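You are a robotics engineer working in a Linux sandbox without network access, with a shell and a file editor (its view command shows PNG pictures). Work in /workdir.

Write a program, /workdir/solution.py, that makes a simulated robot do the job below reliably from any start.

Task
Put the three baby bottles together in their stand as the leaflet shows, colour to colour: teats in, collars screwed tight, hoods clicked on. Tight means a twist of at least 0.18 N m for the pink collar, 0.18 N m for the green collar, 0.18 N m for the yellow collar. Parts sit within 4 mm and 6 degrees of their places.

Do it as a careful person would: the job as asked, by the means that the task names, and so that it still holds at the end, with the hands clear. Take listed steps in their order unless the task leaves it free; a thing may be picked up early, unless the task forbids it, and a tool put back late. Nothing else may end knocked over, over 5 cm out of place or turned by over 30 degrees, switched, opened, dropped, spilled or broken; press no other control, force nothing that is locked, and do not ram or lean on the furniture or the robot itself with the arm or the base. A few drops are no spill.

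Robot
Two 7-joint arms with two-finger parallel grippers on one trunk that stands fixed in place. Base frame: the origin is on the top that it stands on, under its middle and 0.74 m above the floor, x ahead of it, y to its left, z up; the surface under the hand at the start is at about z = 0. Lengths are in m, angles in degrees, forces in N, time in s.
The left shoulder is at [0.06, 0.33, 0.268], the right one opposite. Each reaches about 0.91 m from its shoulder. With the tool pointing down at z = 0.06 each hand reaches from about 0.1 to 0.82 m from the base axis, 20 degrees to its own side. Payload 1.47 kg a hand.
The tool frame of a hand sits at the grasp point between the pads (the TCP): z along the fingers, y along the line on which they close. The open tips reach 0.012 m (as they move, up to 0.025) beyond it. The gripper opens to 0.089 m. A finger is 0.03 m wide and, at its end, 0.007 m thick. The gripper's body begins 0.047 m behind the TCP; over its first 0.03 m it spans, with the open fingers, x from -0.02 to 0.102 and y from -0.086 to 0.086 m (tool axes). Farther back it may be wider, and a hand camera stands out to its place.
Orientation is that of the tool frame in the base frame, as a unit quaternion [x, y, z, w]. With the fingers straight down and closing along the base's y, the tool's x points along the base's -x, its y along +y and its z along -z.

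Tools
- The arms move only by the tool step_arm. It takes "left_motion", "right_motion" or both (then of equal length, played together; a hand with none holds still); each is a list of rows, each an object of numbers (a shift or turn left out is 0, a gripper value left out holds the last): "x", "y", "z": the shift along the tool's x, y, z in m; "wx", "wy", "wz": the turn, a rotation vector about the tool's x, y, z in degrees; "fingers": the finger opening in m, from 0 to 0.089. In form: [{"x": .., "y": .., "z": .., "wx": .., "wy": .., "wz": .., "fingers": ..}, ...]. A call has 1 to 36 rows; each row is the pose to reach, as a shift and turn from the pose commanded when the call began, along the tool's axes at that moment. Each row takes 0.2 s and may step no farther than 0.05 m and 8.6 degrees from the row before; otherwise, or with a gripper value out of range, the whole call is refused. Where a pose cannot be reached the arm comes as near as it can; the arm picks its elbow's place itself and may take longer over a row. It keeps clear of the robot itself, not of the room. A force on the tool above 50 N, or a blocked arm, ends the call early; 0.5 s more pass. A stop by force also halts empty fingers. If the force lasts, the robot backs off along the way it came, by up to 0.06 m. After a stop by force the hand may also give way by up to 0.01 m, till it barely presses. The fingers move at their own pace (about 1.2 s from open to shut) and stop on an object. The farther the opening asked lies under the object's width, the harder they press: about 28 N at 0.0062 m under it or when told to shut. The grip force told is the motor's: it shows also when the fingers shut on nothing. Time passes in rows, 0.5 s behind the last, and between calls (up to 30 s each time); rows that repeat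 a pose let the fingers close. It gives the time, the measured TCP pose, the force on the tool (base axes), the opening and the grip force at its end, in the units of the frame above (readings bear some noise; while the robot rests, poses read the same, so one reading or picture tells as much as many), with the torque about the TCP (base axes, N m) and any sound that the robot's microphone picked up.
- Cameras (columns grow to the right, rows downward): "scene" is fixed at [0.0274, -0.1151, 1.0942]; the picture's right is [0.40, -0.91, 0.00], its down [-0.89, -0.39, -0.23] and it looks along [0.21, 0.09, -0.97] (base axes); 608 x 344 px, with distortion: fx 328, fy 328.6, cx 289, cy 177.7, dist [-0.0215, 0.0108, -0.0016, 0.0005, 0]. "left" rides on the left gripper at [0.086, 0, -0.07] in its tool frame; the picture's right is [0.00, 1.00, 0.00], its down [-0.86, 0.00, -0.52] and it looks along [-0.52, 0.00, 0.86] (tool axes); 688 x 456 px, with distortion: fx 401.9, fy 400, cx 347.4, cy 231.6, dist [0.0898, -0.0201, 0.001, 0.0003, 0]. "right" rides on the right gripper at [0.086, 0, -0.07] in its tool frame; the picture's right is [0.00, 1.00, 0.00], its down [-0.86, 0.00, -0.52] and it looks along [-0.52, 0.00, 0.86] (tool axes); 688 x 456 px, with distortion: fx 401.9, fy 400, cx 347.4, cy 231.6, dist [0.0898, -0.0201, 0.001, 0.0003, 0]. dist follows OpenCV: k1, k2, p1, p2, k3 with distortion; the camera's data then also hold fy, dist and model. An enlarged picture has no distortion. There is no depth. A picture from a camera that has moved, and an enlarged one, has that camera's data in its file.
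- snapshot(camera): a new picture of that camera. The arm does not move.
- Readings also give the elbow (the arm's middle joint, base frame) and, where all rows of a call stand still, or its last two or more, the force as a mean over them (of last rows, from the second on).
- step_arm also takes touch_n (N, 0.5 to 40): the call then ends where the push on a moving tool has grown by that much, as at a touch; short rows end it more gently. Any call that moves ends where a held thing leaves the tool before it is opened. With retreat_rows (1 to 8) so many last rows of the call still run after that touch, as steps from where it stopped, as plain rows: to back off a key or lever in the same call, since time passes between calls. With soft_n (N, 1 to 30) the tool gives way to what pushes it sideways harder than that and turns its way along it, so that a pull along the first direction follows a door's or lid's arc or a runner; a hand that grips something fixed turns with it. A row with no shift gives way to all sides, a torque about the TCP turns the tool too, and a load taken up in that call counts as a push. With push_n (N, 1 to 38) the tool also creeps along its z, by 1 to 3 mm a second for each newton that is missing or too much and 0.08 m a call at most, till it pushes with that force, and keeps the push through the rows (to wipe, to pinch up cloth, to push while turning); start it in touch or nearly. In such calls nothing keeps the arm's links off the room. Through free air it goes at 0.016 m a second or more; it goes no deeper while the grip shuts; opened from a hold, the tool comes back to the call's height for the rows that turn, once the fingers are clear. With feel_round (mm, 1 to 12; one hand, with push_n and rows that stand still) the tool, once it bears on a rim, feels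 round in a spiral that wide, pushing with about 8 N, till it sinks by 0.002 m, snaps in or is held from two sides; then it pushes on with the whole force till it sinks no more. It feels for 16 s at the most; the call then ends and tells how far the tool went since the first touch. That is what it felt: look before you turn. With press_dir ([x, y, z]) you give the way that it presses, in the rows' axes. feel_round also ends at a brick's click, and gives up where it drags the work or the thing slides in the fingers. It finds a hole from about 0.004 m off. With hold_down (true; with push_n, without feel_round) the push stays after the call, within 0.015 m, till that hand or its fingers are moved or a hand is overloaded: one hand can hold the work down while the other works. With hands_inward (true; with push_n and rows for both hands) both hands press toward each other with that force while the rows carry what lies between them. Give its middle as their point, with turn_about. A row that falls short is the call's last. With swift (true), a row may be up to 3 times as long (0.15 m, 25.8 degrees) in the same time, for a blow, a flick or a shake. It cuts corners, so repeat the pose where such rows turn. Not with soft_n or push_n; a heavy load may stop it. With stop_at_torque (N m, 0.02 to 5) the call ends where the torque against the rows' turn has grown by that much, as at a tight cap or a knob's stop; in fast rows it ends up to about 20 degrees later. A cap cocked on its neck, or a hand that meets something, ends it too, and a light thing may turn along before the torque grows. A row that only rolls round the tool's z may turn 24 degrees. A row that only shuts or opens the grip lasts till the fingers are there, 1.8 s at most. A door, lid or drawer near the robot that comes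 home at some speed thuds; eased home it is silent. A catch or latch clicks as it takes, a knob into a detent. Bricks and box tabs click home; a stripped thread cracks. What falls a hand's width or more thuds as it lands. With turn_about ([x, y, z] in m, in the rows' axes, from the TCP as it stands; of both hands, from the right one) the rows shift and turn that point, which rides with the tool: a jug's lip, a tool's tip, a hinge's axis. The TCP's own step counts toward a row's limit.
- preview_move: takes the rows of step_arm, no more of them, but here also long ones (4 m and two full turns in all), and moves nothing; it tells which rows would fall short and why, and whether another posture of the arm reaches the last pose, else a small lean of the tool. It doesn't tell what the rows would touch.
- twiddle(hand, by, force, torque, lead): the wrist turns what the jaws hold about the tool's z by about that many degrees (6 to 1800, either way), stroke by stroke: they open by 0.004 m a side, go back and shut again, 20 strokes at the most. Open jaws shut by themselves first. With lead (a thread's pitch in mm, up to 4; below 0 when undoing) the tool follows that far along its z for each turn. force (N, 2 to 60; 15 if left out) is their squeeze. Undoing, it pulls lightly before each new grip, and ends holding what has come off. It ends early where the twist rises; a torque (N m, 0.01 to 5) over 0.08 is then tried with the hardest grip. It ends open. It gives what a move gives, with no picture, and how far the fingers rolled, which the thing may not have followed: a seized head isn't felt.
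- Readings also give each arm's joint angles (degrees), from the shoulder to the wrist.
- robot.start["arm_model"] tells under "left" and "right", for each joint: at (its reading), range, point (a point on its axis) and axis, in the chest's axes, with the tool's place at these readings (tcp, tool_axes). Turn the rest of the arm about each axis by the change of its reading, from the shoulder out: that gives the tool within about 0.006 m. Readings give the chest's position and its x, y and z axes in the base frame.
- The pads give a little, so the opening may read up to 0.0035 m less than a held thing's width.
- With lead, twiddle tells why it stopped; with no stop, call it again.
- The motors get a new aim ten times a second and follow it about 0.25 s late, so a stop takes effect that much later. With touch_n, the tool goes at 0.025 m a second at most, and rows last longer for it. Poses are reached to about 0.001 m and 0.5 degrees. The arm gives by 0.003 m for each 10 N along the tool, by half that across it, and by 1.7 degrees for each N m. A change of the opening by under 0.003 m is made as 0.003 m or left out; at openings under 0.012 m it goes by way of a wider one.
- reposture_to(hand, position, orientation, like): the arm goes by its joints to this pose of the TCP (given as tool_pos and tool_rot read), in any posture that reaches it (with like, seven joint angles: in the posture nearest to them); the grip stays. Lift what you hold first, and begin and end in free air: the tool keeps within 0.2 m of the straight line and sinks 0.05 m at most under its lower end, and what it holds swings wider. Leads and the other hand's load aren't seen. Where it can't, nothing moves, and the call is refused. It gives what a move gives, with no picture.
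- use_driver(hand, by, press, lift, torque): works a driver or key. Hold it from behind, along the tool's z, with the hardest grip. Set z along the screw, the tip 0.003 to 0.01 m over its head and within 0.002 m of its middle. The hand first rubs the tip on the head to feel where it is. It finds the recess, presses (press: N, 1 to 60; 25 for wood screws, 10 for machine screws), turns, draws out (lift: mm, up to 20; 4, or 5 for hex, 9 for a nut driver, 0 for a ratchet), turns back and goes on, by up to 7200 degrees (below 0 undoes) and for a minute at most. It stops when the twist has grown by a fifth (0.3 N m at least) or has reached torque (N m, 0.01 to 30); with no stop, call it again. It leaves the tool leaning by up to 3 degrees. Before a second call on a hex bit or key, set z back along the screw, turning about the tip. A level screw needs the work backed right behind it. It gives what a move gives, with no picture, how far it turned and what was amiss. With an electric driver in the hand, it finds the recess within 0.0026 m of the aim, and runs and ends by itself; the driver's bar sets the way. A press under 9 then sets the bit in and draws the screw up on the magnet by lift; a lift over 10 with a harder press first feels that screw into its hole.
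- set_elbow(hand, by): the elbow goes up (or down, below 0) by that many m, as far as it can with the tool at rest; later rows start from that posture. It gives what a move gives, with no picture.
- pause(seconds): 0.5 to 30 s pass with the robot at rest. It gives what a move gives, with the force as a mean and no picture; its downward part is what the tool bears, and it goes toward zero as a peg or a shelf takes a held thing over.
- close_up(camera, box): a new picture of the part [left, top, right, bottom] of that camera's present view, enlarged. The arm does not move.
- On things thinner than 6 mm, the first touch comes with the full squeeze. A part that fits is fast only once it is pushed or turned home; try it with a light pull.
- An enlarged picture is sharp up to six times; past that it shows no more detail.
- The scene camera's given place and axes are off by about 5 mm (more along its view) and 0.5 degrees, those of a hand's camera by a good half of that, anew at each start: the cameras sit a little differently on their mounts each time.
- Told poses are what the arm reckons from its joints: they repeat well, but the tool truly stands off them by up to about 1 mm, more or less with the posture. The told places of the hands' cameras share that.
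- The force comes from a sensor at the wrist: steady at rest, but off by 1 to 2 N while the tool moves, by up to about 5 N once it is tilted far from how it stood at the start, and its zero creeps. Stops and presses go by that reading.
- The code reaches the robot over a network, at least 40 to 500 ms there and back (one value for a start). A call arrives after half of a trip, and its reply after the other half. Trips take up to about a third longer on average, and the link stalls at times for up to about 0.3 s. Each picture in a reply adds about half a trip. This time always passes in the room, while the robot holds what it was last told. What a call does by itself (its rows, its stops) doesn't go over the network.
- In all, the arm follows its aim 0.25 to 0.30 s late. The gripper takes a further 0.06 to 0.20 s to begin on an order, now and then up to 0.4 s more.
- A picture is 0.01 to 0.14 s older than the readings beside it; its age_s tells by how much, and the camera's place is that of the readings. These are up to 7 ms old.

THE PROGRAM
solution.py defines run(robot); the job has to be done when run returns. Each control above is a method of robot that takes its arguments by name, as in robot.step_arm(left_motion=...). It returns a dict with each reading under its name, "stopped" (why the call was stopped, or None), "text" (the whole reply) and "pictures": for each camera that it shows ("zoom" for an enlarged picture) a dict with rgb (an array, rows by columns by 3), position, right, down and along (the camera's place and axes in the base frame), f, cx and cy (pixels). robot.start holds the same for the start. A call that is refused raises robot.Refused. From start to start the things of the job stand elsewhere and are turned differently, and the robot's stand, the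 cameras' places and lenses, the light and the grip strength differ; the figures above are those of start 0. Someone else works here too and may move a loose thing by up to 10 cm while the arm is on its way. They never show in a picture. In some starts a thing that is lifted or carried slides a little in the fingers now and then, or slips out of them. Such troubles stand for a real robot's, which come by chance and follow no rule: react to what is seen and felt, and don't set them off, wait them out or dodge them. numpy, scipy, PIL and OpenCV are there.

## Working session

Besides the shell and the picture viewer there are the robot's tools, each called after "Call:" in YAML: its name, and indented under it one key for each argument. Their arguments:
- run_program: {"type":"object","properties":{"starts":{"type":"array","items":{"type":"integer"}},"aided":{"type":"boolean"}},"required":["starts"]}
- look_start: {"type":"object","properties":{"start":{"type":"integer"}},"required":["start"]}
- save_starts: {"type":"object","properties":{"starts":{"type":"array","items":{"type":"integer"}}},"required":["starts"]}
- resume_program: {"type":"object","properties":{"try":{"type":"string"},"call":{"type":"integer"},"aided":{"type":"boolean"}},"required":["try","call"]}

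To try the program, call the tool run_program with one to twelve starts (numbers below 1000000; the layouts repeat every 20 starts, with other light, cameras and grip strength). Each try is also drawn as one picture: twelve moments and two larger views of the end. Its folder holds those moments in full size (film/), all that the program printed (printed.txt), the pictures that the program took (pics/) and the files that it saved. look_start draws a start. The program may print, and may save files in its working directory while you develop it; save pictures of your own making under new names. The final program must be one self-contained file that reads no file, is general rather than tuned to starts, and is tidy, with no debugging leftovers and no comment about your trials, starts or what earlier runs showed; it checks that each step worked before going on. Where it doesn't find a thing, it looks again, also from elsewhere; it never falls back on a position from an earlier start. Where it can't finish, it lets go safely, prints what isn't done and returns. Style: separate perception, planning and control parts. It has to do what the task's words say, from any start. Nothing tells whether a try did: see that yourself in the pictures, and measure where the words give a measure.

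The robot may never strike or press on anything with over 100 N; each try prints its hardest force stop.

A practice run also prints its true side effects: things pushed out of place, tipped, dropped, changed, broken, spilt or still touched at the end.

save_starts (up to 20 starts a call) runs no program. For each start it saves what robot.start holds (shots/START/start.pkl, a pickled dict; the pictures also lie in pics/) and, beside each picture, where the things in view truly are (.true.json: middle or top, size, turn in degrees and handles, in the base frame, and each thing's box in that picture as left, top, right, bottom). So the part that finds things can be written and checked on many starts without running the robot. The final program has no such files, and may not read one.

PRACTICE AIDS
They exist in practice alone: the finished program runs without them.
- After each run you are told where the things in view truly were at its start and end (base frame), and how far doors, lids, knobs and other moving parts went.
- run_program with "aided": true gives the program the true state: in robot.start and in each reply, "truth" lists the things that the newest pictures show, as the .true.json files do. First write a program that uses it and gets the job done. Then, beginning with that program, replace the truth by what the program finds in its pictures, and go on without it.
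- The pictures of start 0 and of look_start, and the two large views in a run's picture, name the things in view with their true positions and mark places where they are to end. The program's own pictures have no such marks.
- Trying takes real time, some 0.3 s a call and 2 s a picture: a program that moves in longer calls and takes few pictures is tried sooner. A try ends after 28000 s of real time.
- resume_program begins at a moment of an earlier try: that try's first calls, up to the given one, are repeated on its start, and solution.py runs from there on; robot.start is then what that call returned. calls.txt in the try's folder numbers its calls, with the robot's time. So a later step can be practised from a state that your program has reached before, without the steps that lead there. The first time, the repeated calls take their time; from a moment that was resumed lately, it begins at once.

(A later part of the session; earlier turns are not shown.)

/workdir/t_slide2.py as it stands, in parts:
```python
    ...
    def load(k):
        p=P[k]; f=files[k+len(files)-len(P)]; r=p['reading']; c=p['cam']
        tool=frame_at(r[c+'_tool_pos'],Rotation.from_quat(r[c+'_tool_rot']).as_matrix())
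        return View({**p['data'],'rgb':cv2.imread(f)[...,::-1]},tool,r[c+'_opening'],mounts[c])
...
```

View /workdir/tmp/a.png

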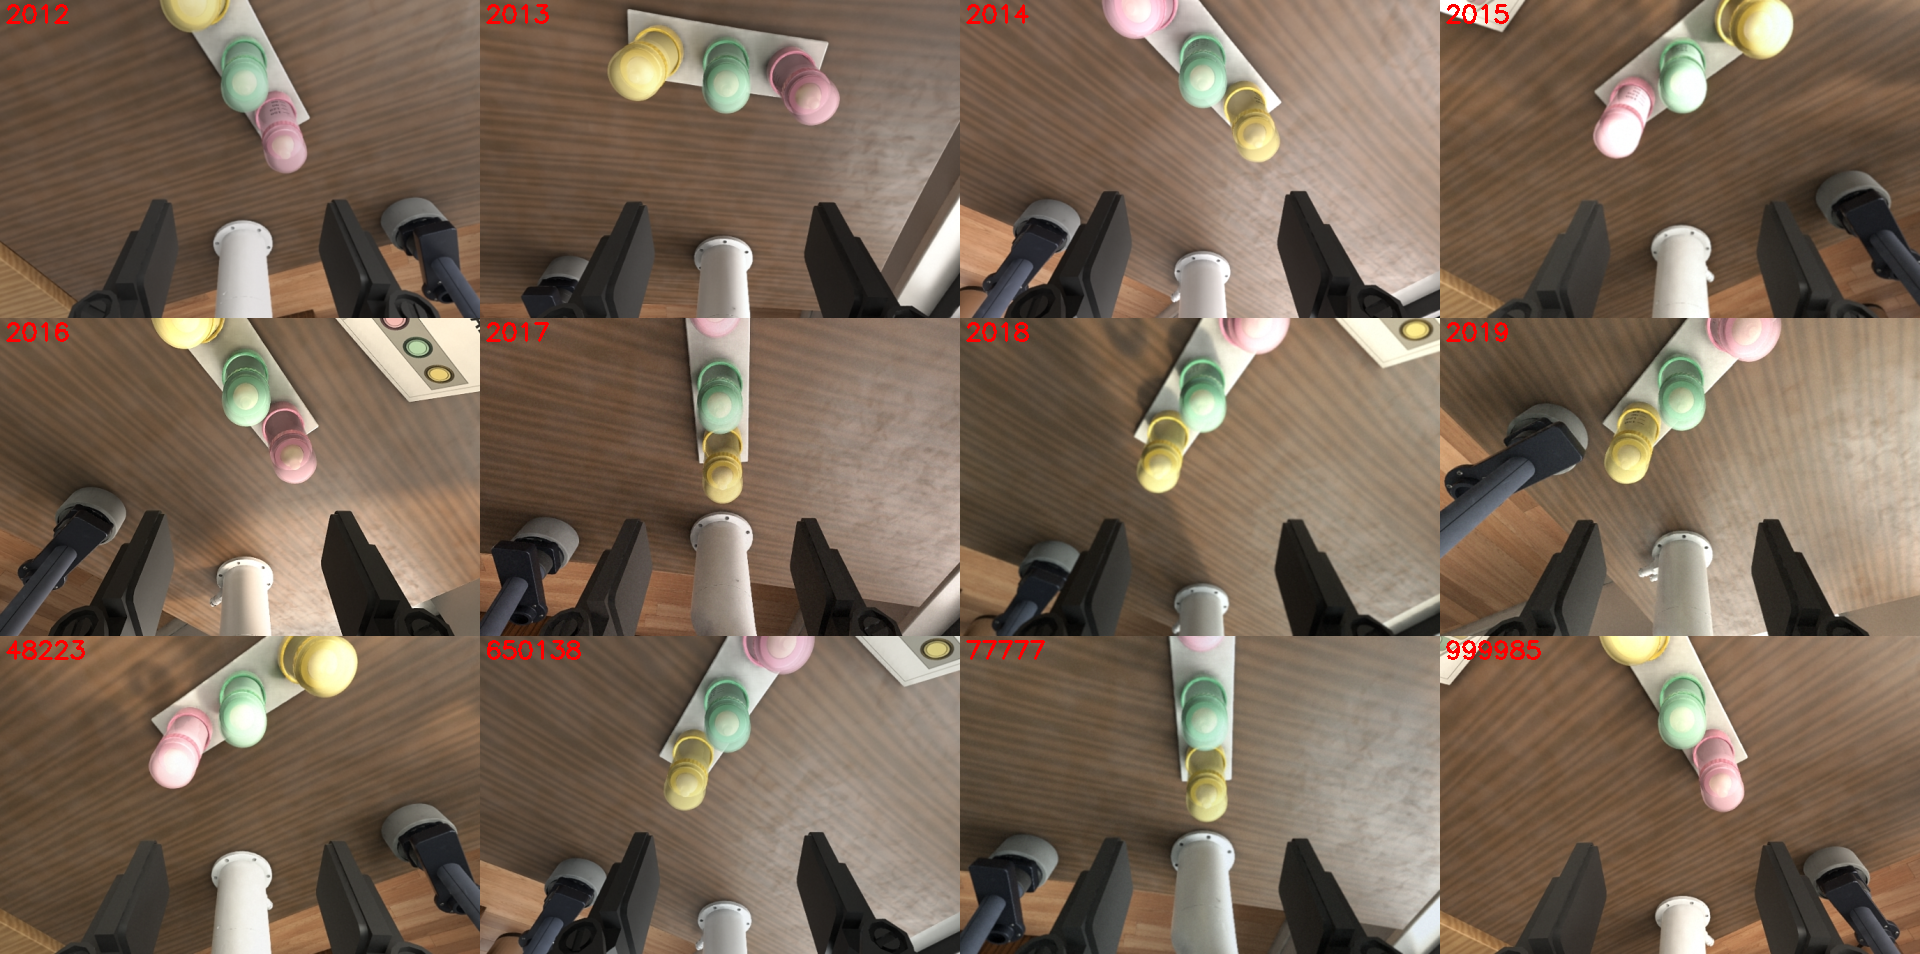

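```bash
cd /workdir && cat > t_list.py <<'EOF'
import sys,glob,json,numpy as np
run=sys.argv[1]
files=sorted(glob.glob(f'runs/{run}/pics/*.json'),key=lambda f:int(f.split('/')[-1].split('_')[0]))[3:]
calls=[l.split() for l in open(f'runs/{run}/calls.txt') if 'snapshot' in l]
for f,c in list(zip(files,calls))[int(sys.argv[2]):int(sys.argv[3])]:
    d=json.load(open(f)); r,dn,al=(np.array(d[k]) for k in('right','down','along'))
    x=-0.857*dn-0.515*al; z=-0.515*dn+0.857*al; tcp=np.array(d['position'])-0.086*x+0.07*z
    print(f.split('/')[-1][:-5],'call',c[0],c[1],tcp.round(3),'yaw %.0f'%(np.degrees(np.arctan2(r[1],r[0]))-90),'z',z.round(2))
EOF
python3 t_list.py 049_start77777 30 200
```

```text
128_left call 104 215.3 [ 0.273 -0.292  0.179] yaw -210 z [-0.  0. -1.]
135_left call 111 226.3 [ 0.275 -0.291  0.179] yaw -210 z [-0.  0. -1.]
140_right call 115 237.9 [ 0.431 -0.142  0.122] yaw -120 z [ 0. -0. -1.]
143_right call 118 240.8 [ 0.43  -0.142  0.072] yaw -120 z [-0. -0. -1.]
145_right call 120 243.4 [ 0.431 -0.142  0.034] yaw -120 z [ 0.  0. -1.]
148_right call 122 245.6 [ 0.431 -0.142  0.034] yaw -120 z [ 0.  0. -1.]
157_left call 130 259.9 [0.253 0.1   0.38 ] yaw -230 z [-0.  0. -1.]
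159_left call 132 261.8 [0.409 0.016 0.4  ] yaw -222 z [ 0.31 -0.28 -0.91]
161_left call 134 264.7 [0.46  0.33  0.399] yaw -180 z [ 0.42 -0.   -0.91]
163_left call 136 267.0 [0.288 0.49  0.38 ] yaw -145 z [-0.  0. -1.]
166_right call 139 271.4 [ 0.254 -0.1    0.379] yaw -130 z [-0. -0. -1.]
168_right call 141 273.3 [ 0.409 -0.016  0.4  ] yaw -138 z [ 0.31  0.28 -0.91]
171_right call 143 276.1 [ 0.459 -0.33   0.398] yaw -180 z [ 0.42  0.01 -0.91]
173_right call 145 278.5 [ 0.288 -0.49   0.38 ] yaw -215 z [-0.  0. -1.]
177_right call 148 314.0 [ 0.431 -0.143  0.122] yaw -120 z [-0.01 -0.   -1.  ]
180_right call 151 316.9 [ 0.431 -0.142  0.072] yaw -120 z [-0.  0. -1.]
182_right call 153 319.6 [ 0.431 -0.142  0.033] yaw -120 z [-0.  0. -1.]
184_right call 155 321.7 [ 0.431 -0.142  0.033] yaw -120 z [-0.  0. -1.]
187_right call 158 326.6 [ 0.451 -0.25   0.239] yaw -170 z [-0.  0. -1.]
197_right call 167 338.2 [ 0.45  -0.25   0.237] yaw -170 z [-0.01  0.   -1.  ]
200_right call 170 342.6 [0.486 0.008 0.123] yaw -140 z [ 0. -0. -1.]
203_right call 172 344.3 [0.485 0.008 0.071] yaw -140 z [-0.01  0.   -1.  ]
205_right call 174 347.0 [0.486 0.008 0.033] yaw -140 z [ 0.  0. -1.]
207_right call 176 348.9 [0.486 0.008 0.033] yaw -140 z [ 0.  0. -1.]
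210_right call 179 355.3 [ 0.362 -0.27   0.24 ] yaw -170 z [-0.  0. -1.]
223_right call 191 371.1 [ 0.362 -0.27   0.237] yaw -170 z [ 0.01 -0.   -1.  ]
227_left call 195 378.1 [0.409 0.304 0.123] yaw -180 z [-0. -0. -1.]
230_left call 198 381.1 [0.408 0.304 0.072] yaw -180 z [-0.    0.01 -1.  ]
233_left call 200 383.9 [0.408 0.304 0.033] yaw -180 z [-0. -0. -1.]
235_left call 202 385.8 [0.408 0.304 0.033] yaw -180 z [ 0. -0. -1.]
245_left call 211 405.7 [0.252 0.101 0.379] yaw -230 z [-0.01  0.   -1.  ]
247_left call 213 407.6 [0.409 0.016 0.4  ] yaw -222 z [ 0.31 -0.27 -0.91]
249_left call 215 410.3 [0.462 0.331 0.398] yaw -180 z [ 0.42 -0.   -0.91]
251_left call 217 412.7 [0.289 0.49  0.379] yaw -145 z [ 0. -0. -1.]
254_right call 220 417.8 [ 0.253 -0.1    0.38 ] yaw -130 z [-0.   -0.01 -1.  ]
256_right call 222 419.7 [ 0.41  -0.016  0.401] yaw -138 z [ 0.31  0.28 -0.91]
258_right call 224 422.4 [ 0.459 -0.331  0.398] yaw -180 z [ 0.43  0.01 -0.9 ]
260_right call 226 424.7 [ 0.289 -0.49   0.381] yaw -215 z [-0. -0. -1.]
265_left call 230 462.5 [0.693 0.129 0.12 ] yaw -108 z [-0.1  -0.33 -0.94]
268_left call 233 465.6 [0.694 0.129 0.057] yaw -107 z [-0.1  -0.33 -0.94]
270_left call 235 467.9 [0.694 0.129 0.031] yaw -107 z [-0.1  -0.33 -0.94]
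274_left call 239 473.1 [0.694 0.126 0.119] yaw -96 z [ 0. -0. -1.]
278_left call 243 478.0 [0.694 0.129 0.121] yaw -106 z [-0.1  -0.33 -0.94]
282_left call 246 481.0 [0.694 0.13  0.057] yaw -107 z [-0.1  -0.33 -0.94]
284_left call 248 483.4 [0.694 0.13  0.03 ] yaw -107 z [-0.1  -0.33 -0.94]
288_left call 252 489.0 [0.695 0.128 0.118] yaw -95 z [-0. -0. -1.]
292_left call 256 494.0 [0.694 0.129 0.121] yaw -107 z [-0.1  -0.32 -0.94]
294_left call 258 495.9 [0.694 0.129 0.058] yaw -107 z [-0.1  -0.33 -0.94]
296_left call 260 498.3 [0.694 0.129 0.03 ] yaw -107 z [-0.1  -0.33 -0.94]
300_left call 264 503.8 [0.695 0.128 0.119] yaw -93 z [ 0.  0. -1.]
305_left call 268 508.6 [0.694 0.129 0.12 ] yaw -106 z [-0.1  -0.33 -0.94]
308_left call 271 511.8 [0.694 0.13  0.058] yaw -107 z [-0.1  -0.33 -0.94]
310_left call 273 514.1 [0.694 0.129 0.03 ] yaw -107 z [-0.09 -0.32 -0.94]
314_left call 277 519.4 [0.694 0.127 0.118] yaw -96 z [ 0. -0. -1.]
318_left call 281 524.2 [0.695 0.128 0.121] yaw -107 z [-0.1  -0.33 -0.94]
322_left call 285 528.6 [0.694 0.129 0.058] yaw -108 z [-0.11 -0.33 -0.94]
324_left call 287 530.9 [0.695 0.13  0.029] yaw -105 z [-0.09 -0.33 -0.94]
329_left call 291 536.3 [0.695 0.127 0.119] yaw -93 z [ 0.  0. -1.]
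337_left call 299 549.8 [0.253 0.1   0.379] yaw -230 z [ 0.    0.01 -1.  ]
339_left call 301 551.8 [0.41  0.017 0.401] yaw -222 z [ 0.31 -0.28 -0.91]
341_left call 303 554.4 [0.459 0.331 0.397] yaw -180 z [ 0.42 -0.01 -0.91]
343_left call 305 556.7 [0.289 0.49  0.381] yaw -145 z [ 0.  0. -1.]
346_right call 308 561.1 [ 0.251 -0.101  0.381] yaw -130 z [ 0.  0. -1.]
349_right call 310 563.2 [ 0.409 -0.016  0.399] yaw -138 z [ 0.31  0.29 -0.91]
351_right call 312 565.9 [ 0.46 -0.33  0.4 ] yaw -180 z [ 0.42  0.   -0.91]
353_right call 314 568.3 [ 0.288 -0.489  0.38 ] yaw -215 z [-0.  0. -1.]
356_left call 317 573.0 [0.212 0.003 0.42 ] yaw -245 z [ 0.08 -0.15 -0.99]
358_left call 319 575.5 [0.333 0.204 0.419] yaw -205 z [ 0.23 -0.11 -0.97]
360_left call 321 577.8 [0.549 0.152 0.399] yaw -200 z [ 0.39 -0.14 -0.91]
362_left call 323 581.3 [0.491 0.488 0.4  ] yaw -160 z [ 0.32  0.12 -0.94]
365_right call 326 586.6 [ 0.21  -0.004  0.422] yaw -115 z [ 0.07  0.16 -0.98]
367_right call 328 588.9 [ 0.334 -0.203  0.42 ] yaw -155 z [ 0.23  0.11 -0.97]
369_right call 330 591.0 [ 0.548 -0.152  0.4  ] yaw -160 z [ 0.4   0.14 -0.91]
372_right call 332 593.8 [ 0.491 -0.487  0.399] yaw -200 z [ 0.32 -0.11 -0.94]
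376_left call 336 603.4 [0.694 0.129 0.12 ] yaw -104 z [-0.09 -0.33 -0.94]
380_left call 340 607.6 [0.694 0.13  0.058] yaw -107 z [-0.1  -0.33 -0.94]
382_left call 342 610.0 [0.694 0.129 0.03 ] yaw -106 z [-0.1  -0.33 -0.94]
386_left call 346 615.3 [0.694 0.128 0.118] yaw -95 z [-0. -0. -1.]
390_left call 350 620.1 [0.694 0.129 0.12 ] yaw -106 z [-0.09 -0.32 -0.94]
394_left call 354 624.4 [0.694 0.13  0.058] yaw -108 z [-0.1  -0.33 -0.94]
397_left call 356 626.7 [0.694 0.129 0.03 ] yaw -106 z [-0.1  -0.33 -0.94]
401_left call 360 632.2 [0.695 0.127 0.118] yaw -94 z [-0. -0. -1.]
405_left call 364 637.1 [0.694 0.129 0.121] yaw -107 z [-0.1  -0.32 -0.94]
409_left call 368 641.3 [0.694 0.129 0.058] yaw -107 z [-0.11 -0.33 -0.94]
411_left call 370 643.7 [0.694 0.129 0.03 ] yaw -105 z [-0.09 -0.33 -0.94]
415_left call 374 648.9 [0.695 0.128 0.119] yaw -94 z [ 0. -0. -1.]
419_left call 378 653.7 [0.694 0.129 0.12 ] yaw -105 z [-0.09 -0.32 -0.94]
421_left call 380 655.7 [0.694 0.13  0.058] yaw -107 z [-0.1  -0.33 -0.94]
423_left call 382 658.1 [0.694 0.129 0.03 ] yaw -107 z [-0.1  -0.33 -0.94]
428_left call 386 663.5 [0.694 0.126 0.119] yaw -97 z [-0. -0. -1.]
432_left call 390 667.9 [0.694 0.128 0.121] yaw -107 z [-0.1  -0.33 -0.94]
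436_left call 394 672.1 [0.695 0.13  0.057] yaw -108 z [-0.11 -0.32 -0.94]
438_left call 396 674.4 [0.694 0.129 0.031] yaw -105 z [-0.09 -0.33 -0.94]
442_left call 400 679.4 [0.693 0.127 0.118] yaw -117 z [-0.  0. -1.]
450_left call 408 692.5 [0.254 0.101 0.38 ] yaw -230 z [-0.  0. -1.]
452_left call 410 694.5 [0.41  0.016 0.4  ] yaw -222 z [ 0.31 -0.28 -0.91]
455_left call 412 697.9 [0.46  0.329 0.401] yaw -180 z [ 0.42 -0.   -0.91]
457_left call 414 700.2 [0.289 0.49  0.379] yaw -145 z [ 0. -0. -1.]
460_right call 417 704.5 [ 0.252 -0.1    0.379] yaw -130 z [ 0.   -0.01 -1.  ]
462_right call 419 706.4 [ 0.409 -0.017  0.4  ] yaw -138 z [ 0.3   0.29 -0.91]
464_right call 421 709.1 [ 0.458 -0.33   0.4  ] yaw -180 z [ 0.43 -0.   -0.9 ]
466_right call 423 711.3 [ 0.289 -0.489  0.381] yaw -215 z [-0.01  0.01 -1.  ]
469_left call 426 717.6 [0.212 0.004 0.42 ] yaw -245 z [ 0.08 -0.15 -0.98]
471_left call 428 720.6 [0.332 0.202 0.42 ] yaw -205 z [ 0.23 -0.11 -0.97]
473_left call 430 723.5 [0.548 0.154 0.401] yaw -200 z [ 0.4  -0.14 -0.91]
475_left call 432 727.0 [0.494 0.487 0.399] yaw -160 z [ 0.32  0.12 -0.94]
478_right call 435 732.2 [ 0.213 -0.002  0.419] yaw -115 z [ 0.07  0.15 -0.99]
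481_right call 437 735.3 [ 0.333 -0.202  0.42 ] yaw -155 z [ 0.23  0.11 -0.97]
483_right call 439 737.4 [ 0.549 -0.152  0.399] yaw -160 z [ 0.39  0.14 -0.91]
485_right call 441 740.0 [ 0.492 -0.488  0.399] yaw -200 z [ 0.32 -0.11 -0.94]
489_left call 445 749.6 [0.694 0.13  0.12 ] yaw -107 z [-0.1  -0.33 -0.94]
492_left call 448 752.6 [0.694 0.129 0.058] yaw -108 z [-0.1  -0.33 -0.94]
494_left call 450 754.9 [0.694 0.129 0.03 ] yaw -107 z [-0.1  -0.33 -0.94]
498_left call 454 760.0 [0.695 0.127 0.119] yaw -94 z [ 0. -0. -1.]
502_left call 458 764.6 [0.694 0.129 0.12 ] yaw -105 z [-0.09 -0.33 -0.94]
506_left call 462 768.8 [0.695 0.129 0.058] yaw -107 z [-0.1  -0.33 -0.94]
508_left call 464 771.1 [0.694 0.129 0.03 ] yaw -107 z [-0.09 -0.33 -0.94]
513_left call 468 776.4 [0.695 0.127 0.119] yaw -97 z [-0.  0. -1.]
517_left call 472 780.9 [0.694 0.13  0.119] yaw -107 z [-0.1  -0.33 -0.94]
520_left call 475 783.9 [0.694 0.129 0.057] yaw -107 z [-0.11 -0.33 -0.94]
522_left call 477 786.2 [0.695 0.13  0.03 ] yaw -105 z [-0.09 -0.33 -0.94]
526_left call 481 791.2 [0.695 0.127 0.118] yaw -94 z [ 0. -0. -1.]
530_left call 485 795.8 [0.694 0.129 0.12 ] yaw -106 z [-0.1  -0.33 -0.94]
532_left call 487 797.6 [0.694 0.129 0.058] yaw -107 z [-0.1  -0.33 -0.94]
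534_left call 489 799.9 [0.695 0.129 0.03 ] yaw -107 z [-0.1  -0.33 -0.94]
538_left call 493 806.5 [0.694 0.127 0.119] yaw -95 z [-0.01 -0.   -1.  ]
542_left call 497 811.0 [0.694 0.129 0.12 ] yaw -106 z [-0.09 -0.33 -0.94]
544_left call 499 813.0 [0.694 0.129 0.058] yaw -107 z [-0.1  -0.33 -0.94]
546_left call 501 815.4 [0.694 0.129 0.03 ] yaw -107 z [-0.1  -0.33 -0.94]
551_left call 505 820.4 [0.695 0.127 0.118] yaw -95 z [-0. -0. -1.]
559_left call 513 833.6 [0.254 0.1   0.382] yaw -230 z [-0.01  0.   -1.  ]
561_left call 515 835.8 [0.41  0.016 0.401] yaw -222 z [ 0.31 -0.28 -0.91]
563_left call 517 838.7 [0.46 0.33 0.4 ] yaw -180 z [ 0.42  0.   -0.91]
565_left call 519 841.0 [0.29  0.491 0.379] yaw -145 z [ 0. -0. -1.]
568_right call 522 846.1 [ 0.252 -0.101  0.381] yaw -130 z [-0.  0. -1.]
570_right call 524 848.8 [ 0.408 -0.015  0.4  ] yaw -138 z [ 0.31  0.29 -0.91]
572_right call 526 851.5 [ 0.459 -0.331  0.401] yaw -180 z [ 0.42 -0.   -0.91]
574_right call 528 854.6 [ 0.291 -0.49   0.38 ] yaw -215 z [-0.01  0.01 -1.  ]
577_left call 531 860.1 [0.212 0.004 0.421] yaw -245 z [ 0.07 -0.16 -0.99]
580_left call 533 862.6 [0.332 0.204 0.421] yaw -205 z [ 0.24 -0.11 -0.97]
582_left call 535 865.6 [0.548 0.151 0.401] yaw -200 z [ 0.39 -0.14 -0.91]
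584_left call 537 869.1 [0.493 0.487 0.399] yaw -160 z [ 0.32  0.12 -0.94]
590_right call 543 879.8 [ 0.211 -0.004  0.42 ] yaw -115 z [ 0.07  0.16 -0.98]
592_right call 545 882.2 [ 0.332 -0.203  0.42 ] yaw -155 z [ 0.23  0.11 -0.97]
594_right call 547 884.3 [ 0.548 -0.152  0.4  ] yaw -160 z [ 0.39  0.14 -0.91]
596_right call 549 887.8 [ 0.491 -0.486  0.399] yaw -200 z [ 0.32 -0.11 -0.94]
600_left call 553 897.5 [0.694 0.128 0.12 ] yaw -105 z [-0.09 -0.33 -0.94]
604_left call 557 901.7 [0.694 0.13  0.058] yaw -107 z [-0.1  -0.33 -0.94]
606_left call 559 904.0 [0.695 0.129 0.03 ] yaw -107 z [-0.1  -0.33 -0.94]
609_left call 561 906.5 [0.695 0.129 0.03 ] yaw -107 z [-0.1  -0.33 -0.94]
628_left call 580 948.3 [0.252 0.1   0.381] yaw -230 z [-0.01 -0.   -1.  ]
630_left call 582 950.2 [0.41  0.016 0.4  ] yaw -222 z [ 0.31 -0.28 -0.91]
632_left call 584 953.0 [0.46  0.33  0.399] yaw -180 z [ 0.42 -0.   -0.91]
635_left call 586 955.3 [0.29  0.492 0.381] yaw -145 z [-0. -0. -1.]
638_right call 589 959.7 [ 0.252 -0.1    0.38 ] yaw -130 z [-0.  0. -1.]
640_right call 591 961.6 [ 0.41  -0.016  0.4  ] yaw -138 z [ 0.31  0.28 -0.91]
642_right call 593 964.4 [ 0.46 -0.33  0.4 ] yaw -180 z [ 0.43  0.01 -0.9 ]
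644_right call 595 966.7 [ 0.289 -0.49   0.382] yaw -215 z [-0.   -0.01 -1.  ]
648_left call 599 1001.8 [0.677 0.169 0.121] yaw -134 z [-0.35 -0.36 -0.87]
652_left call 602 1005.6 [0.676 0.166 0.057] yaw -136 z [-0.36 -0.35 -0.86]
654_left call 604 1008.0 [0.676 0.168 0.03 ] yaw -136 z [-0.36 -0.35 -0.86]
656_left call 606 1010.5 [0.676 0.167 0.031] yaw -136 z [-0.36 -0.35 -0.86]
672_left call 622 1040.1 [0.255 0.1   0.38 ] yaw -230 z [-0.01  0.   -1.  ]
674_left call 624 1042.0 [0.41  0.016 0.4  ] yaw -222 z [ 0.31 -0.28 -0.91]
676_left call 626 1044.7 [0.458 0.33  0.401] yaw -180 z [ 0.43 -0.   -0.9 ]
678_left call 628 1047.0 [0.289 0.49  0.38 ] yaw -145 z [-0.    0.01 -1.  ]
681_right call 631 1052.0 [ 0.251 -0.101  0.38 ] yaw -130 z [-0. -0. -1.]
683_right call 633 1054.1 [ 0.409 -0.015  0.4  ] yaw -138 z [ 0.31  0.28 -0.91]
685_right call 635 1056.8 [ 0.459 -0.331  0.399] yaw -180 z [ 0.42  0.01 -0.91]
688_right call 637 1059.1 [ 0.288 -0.489  0.38 ] yaw -215 z [-0.    0.01 -1.  ]
```

```bash
cd /workdir && cat > t_mont.py <<'EOF'
import sys,glob,cv2,numpy as np
ims=[]
for n in sys.argv[2:]:
    im=cv2.imread(glob.glob(f'runs/{sys.argv[1]}/pics/{int(n):03d}_*.png')[0]); cv2.putText(im,n,(5,22),0,.8,(0,0,255),2); ims.append(im)
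while len(ims)%3 and len(ims)>3: ims.append(ims[0]*0)
cv2.imwrite('tmp/a.png',np.vstack([np.hstack(ims[k:k+3]) for k in range(0,len(ims),3)]))
EOF
python3 t_mont.py 049_start77777 265 268 270 274 606 654
```

```text
(no output)
```

View /workdir/tmp/a.png

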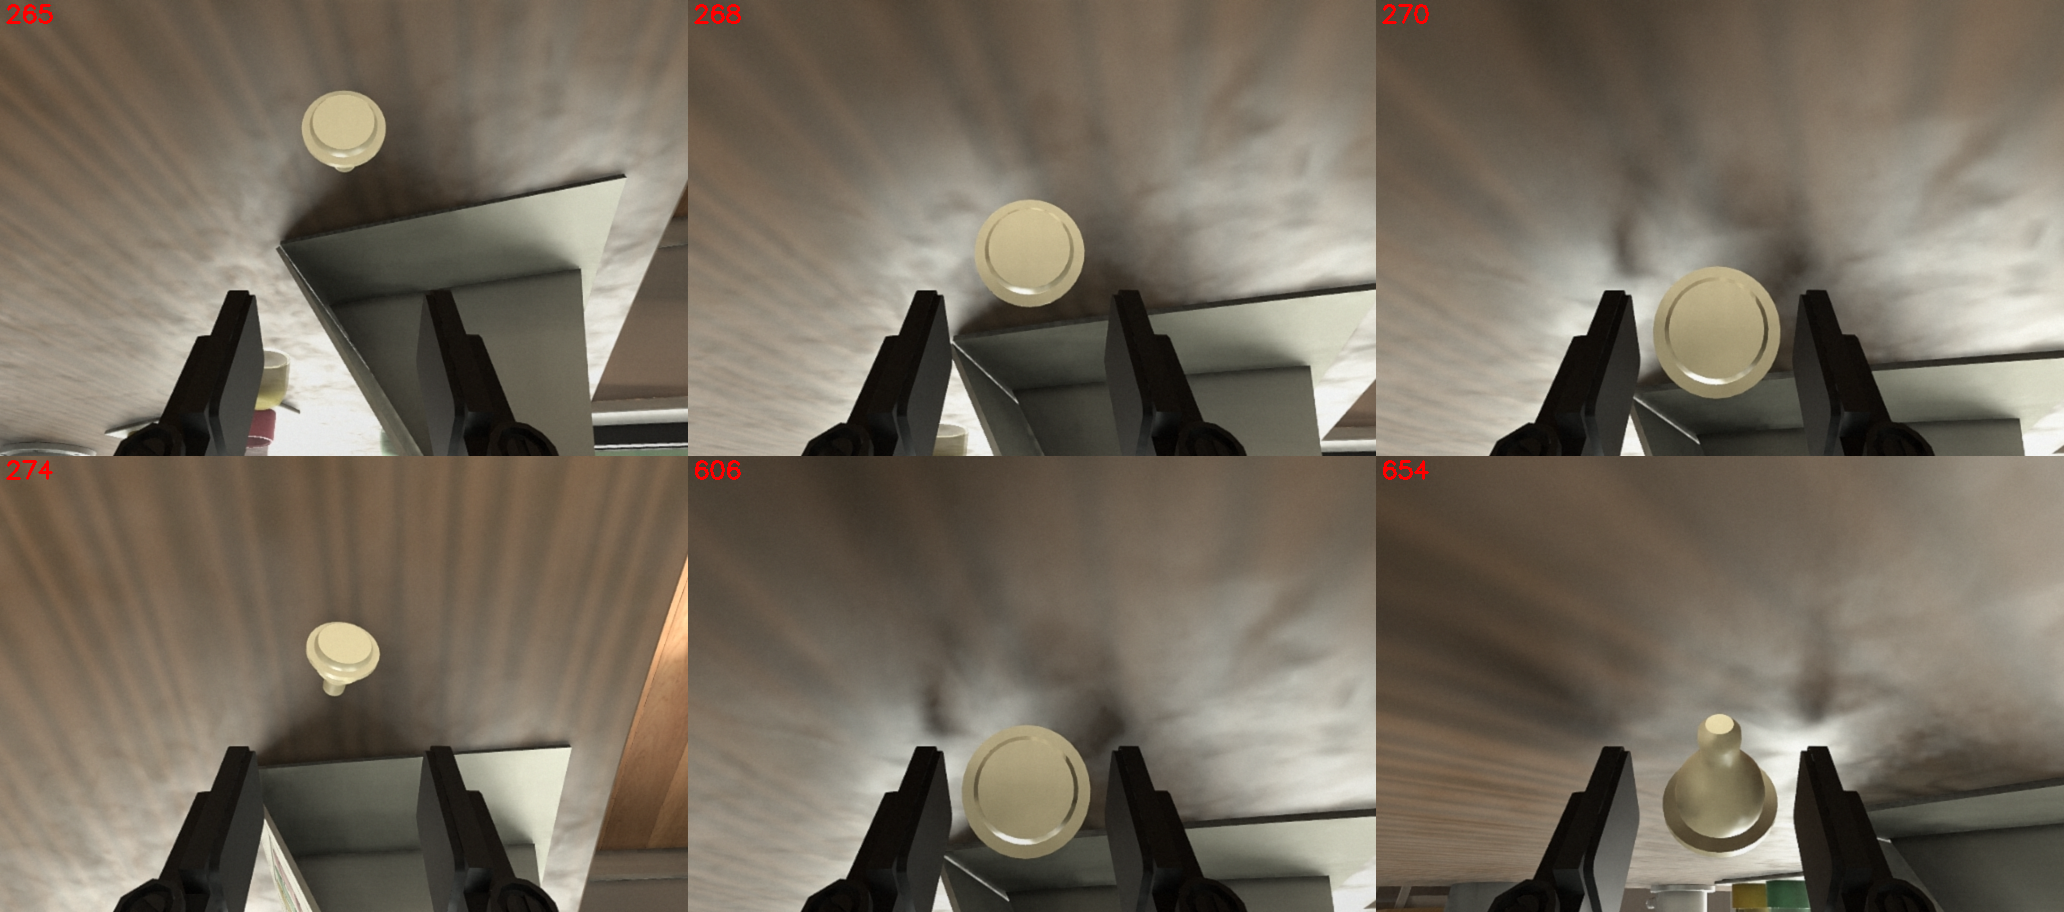

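```bash
cd /workdir && python3 t_list.py 049_start2013 60 200 | awk '{printf "%s | ", $0; if (NR%2==0) print ""}' | sed 's/ z \[[^]]*\]//g; s/  */ /g'; echo; python3 t_list.py 049_start999985 30 80 | awk '{printf "%s | ", $0; if (NR%2==0) print ""}' | sed 's/ z \[[^]]*\]//g; s/  */ /g'
```

```text
317_right call 278 572.0 [ 0.178 -0.497 0.027] yaw -230 | 320_right call 281 579.5 [ 0.472 -0.311 0.23 ] yaw -180 | 
330_right call 290 593.3 [ 0.47 -0.31 0.229] yaw -180 | 344_right call 303 622.7 [ 0.474 -0.31 0.223] yaw -140 | 
398_right call 354 736.5 [ 0.177 -0.031 0.116] yaw -110 | 401_right call 357 740.2 [ 0.178 -0.031 0.048] yaw -110 | 
403_right call 359 742.8 [ 0.177 -0.03 0.024] yaw -110 | 405_right call 361 745.8 [ 0.178 -0.03 0.024] yaw -110 | 
408_right call 364 753.2 [ 0.482 -0.22 0.228] yaw -150 | 415_right call 371 764.4 [ 0.483 -0.22 0.227] yaw -150 | 
427_right call 382 792.5 [ 0.483 -0.222 0.223] yaw -170 | 490_right call 442 918.6 [ 0.388 -0.034 0.125] yaw -140 | 
493_right call 445 922.8 [ 0.386 -0.032 0.076] yaw -140 | 500_left call 452 937.9 [0.252 0.101 0.38 ] yaw -230 | 
502_left call 454 940.2 [0.409 0.016 0.4 ] yaw -222 | 504_left call 456 943.6 [0.458 0.33 0.398] yaw -180 | 
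506_left call 458 946.3 [0.289 0.489 0.38 ] yaw -145 | 509_right call 461 951.3 [ 0.253 -0.1 0.381] yaw -130 | 
512_right call 463 954.5 [ 0.409 -0.017 0.4 ] yaw -138 | 514_right call 465 957.6 [ 0.46 -0.33 0.401] yaw -180 | 
516_right call 467 961.1 [ 0.289 -0.49 0.38 ] yaw -215 | 519_right call 470 995.1 [ 0.476 -0.312 0.243] yaw -200 | 
527_left call 477 1007.1 [0.251 0.101 0.38 ] yaw -230 | 529_left call 479 1009.6 [0.41 0.016 0.399] yaw -222 | 
531_left call 481 1012.8 [0.458 0.331 0.399] yaw -180 | 533_left call 483 1015.5 [0.289 0.49 0.379] yaw -145 | 
536_right call 486 1020.4 [ 0.253 -0.1 0.381] yaw -130 | 538_right call 488 1023.5 [ 0.409 -0.017 0.399] yaw -138 | 
540_right call 490 1027.4 [ 0.461 -0.329 0.4 ] yaw -180 | 542_right call 492 1030.2 [ 0.29 -0.491 0.381] yaw -215 | 
545_left call 495 1036.4 [0.211 0.005 0.42 ] yaw -245 | 547_left call 497 1039.1 [0.332 0.203 0.419] yaw -205 | 
549_left call 499 1041.8 [0.549 0.153 0.399] yaw -200 | 551_left call 501 1044.9 [0.493 0.488 0.4 ] yaw -160 | 
554_right call 504 1051.7 [ 0.211 -0.004 0.421] yaw -115 | 556_right call 506 1055.3 [ 0.331 -0.203 0.42 ] yaw -155 | 
558_right call 508 1058.6 [ 0.548 -0.153 0.4 ] yaw -160 | 561_right call 510 1062.6 [ 0.492 -0.486 0.398] yaw -200 | 
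564_right call 513 1098.7 [0.446 0.034 0.123] yaw -170 | 568_right call 517 1103.6 [0.446 0.035 0.076] yaw -170 | 
570_right call 519 1107.0 [0.447 0.034 0.036] yaw -170 | 572_right call 521 1109.9 [0.447 0.034 0.036] yaw -170 | 
575_right call 524 1118.4 [ 0.469 -0.4 0.244] yaw -190 | 596_right call 544 1149.7 [ 0.463 -0.4 0.233] yaw -190 | 
599_right call 547 1155.9 [0.509 0.038 0.125] yaw -140 | 601_right call 549 1158.1 [0.509 0.038 0.076] yaw -140 | 
603_right call 551 1161.5 [0.509 0.038 0.035] yaw -140 | 605_right call 553 1164.4 [0.509 0.038 0.035] yaw -140 | 
608_right call 556 1172.6 [ 0.475 -0.311 0.245] yaw -140 | 630_right call 577 1205.3 [ 0.472 -0.31 0.235] yaw -140 | 
633_right call 580 1210.3 [ 0.206 -0.281 0.129] yaw -160 | 635_right call 582 1212.5 [ 0.205 -0.282 0.076] yaw -160 | 
637_right call 584 1215.7 [ 0.206 -0.281 0.038] yaw -160 | 639_right call 586 1218.6 [ 0.206 -0.281 0.038] yaw -160 | 
642_right call 589 1225.2 [ 0.484 -0.22 0.248] yaw -140 | 657_right call 603 1246.8 [ 0.481 -0.223 0.242] yaw -140 | 
659_right call 605 1250.6 [ 0.473 -0.311 0.36 ] yaw -63 | 661_right call 607 1255.2 [ 0.474 -0.311 0.36 ] yaw -177 | 
663_right call 609 1259.8 [ 0.473 -0.311 0.36 ] yaw 68 | 
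115_left call 94 193.9 [0.533 0.01 0.177] yaw -210 | 126_left call 103 207.0 [0.533 0.01 0.177] yaw -210 | 
129_left call 106 211.4 [0.252 0.035 0.123] yaw -220 | 133_left call 110 215.3 [0.251 0.035 0.072] yaw -220 | 
135_left call 112 217.9 [0.252 0.035 0.032] yaw -220 | 138_left call 114 220.4 [0.252 0.035 0.032] yaw -220 | 
141_left call 117 224.8 [0.356 0.036 0.238] yaw -220 | 150_left call 125 234.8 [0.354 0.036 0.237] yaw -220 | 
155_right call 129 248.3 [0.226 0.279 0.125] yaw -190 | 157_right call 131 249.9 [0.227 0.279 0.072] yaw -190 | 
159_right call 133 252.6 [0.227 0.279 0.036] yaw -190 | 161_right call 135 254.9 [0.227 0.279 0.036] yaw -190 | 
165_right call 138 262.6 [0.442 0.02 0.242] yaw -140 | 197_right call 168 297.5 [0.441 0.017 0.242] yaw -140 | 
228_right call 197 331.4 [0.437 0.018 0.24 ] yaw -140 | 271_left call 237 387.6 [0.252 0.1 0.38 ] yaw -230 | 
273_left call 239 389.4 [0.41 0.016 0.4 ] yaw -222 | 275_left call 241 391.9 [0.459 0.33 0.397] yaw -180 | 
277_left call 243 394.1 [0.29 0.491 0.38 ] yaw -145 | 280_right call 246 399.0 [ 0.252 -0.1 0.38 ] yaw -130 | 
282_right call 248 401.6 [ 0.41 -0.017 0.401] yaw -138 | 285_right call 250 405.0 [ 0.461 -0.33 0.4 ] yaw -180 | 
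287_right call 252 407.2 [ 0.289 -0.491 0.38 ] yaw -215 | 290_left call 255 413.4 [0.213 0.002 0.42 ] yaw -245 | 
292_left call 257 415.7 [0.333 0.203 0.418] yaw -205 | 294_left call 259 417.7 [0.549 0.152 0.399] yaw -200 | 
296_left call 261 420.3 [0.491 0.487 0.399] yaw -160 | 300_right call 264 426.3 [ 0.214 -0.004 0.419] yaw -115 | 
302_right call 266 429.3 [ 0.331 -0.203 0.419] yaw -155 | 304_right call 268 431.3 [ 0.548 -0.153 0.399] yaw -160 | 
306_right call 270 433.9 [ 0.492 -0.488 0.399] yaw -200 | 311_left call 274 470.9 [0.152 0.206 0.126] yaw -230 | 
315_left call 278 474.7 [0.153 0.206 0.072] yaw -230 | 317_left call 280 477.1 [0.152 0.206 0.037] yaw -230 | 
319_left call 282 479.5 [0.152 0.206 0.037] yaw -230 | 322_left call 285 486.2 [0.445 0.022 0.241] yaw -220 | 
331_left call 293 496.5 [0.444 0.021 0.242] yaw -220 | 334_left call 296 501.7 [0.263 0.206 0.12 ] yaw -200 | 
336_left call 298 503.6 [0.265 0.207 0.058] yaw -200 | 338_left call 300 505.8 [0.265 0.206 0.03 ] yaw -200 | 
340_left call 302 508.1 [0.265 0.206 0.03 ] yaw -200 | 364_left call 324 547.7 [0.254 0.098 0.378] yaw -230 | 
366_left call 326 549.5 [0.409 0.016 0.4 ] yaw -222 | 368_left call 328 552.1 [0.459 0.33 0.4 ] yaw -180 | 
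370_left call 330 554.3 [0.289 0.489 0.379] yaw -145 | 373_right call 333 559.2 [ 0.254 -0.101 0.38 ] yaw -130 | 
375_right call 335 561.2 [ 0.41 -0.017 0.401] yaw -138 | 377_right call 337 563.9 [ 0.459 -0.33 0.4 ] yaw -180 | 
379_right call 339 566.1 [ 0.29 -0.491 0.38 ] yaw -215 | 385_right call 344 605.5 [0.284 0.241 0.121] yaw -110 | 
```

```bash
cd /workdir && python3 t_mont.py 049_start2013 490 493 519 512 514 564 && cp tmp/a.png tmp/b.png && python3 t_mont.py 049_start999985 159 161 165 197 228 334
```

```text
(no output)
```

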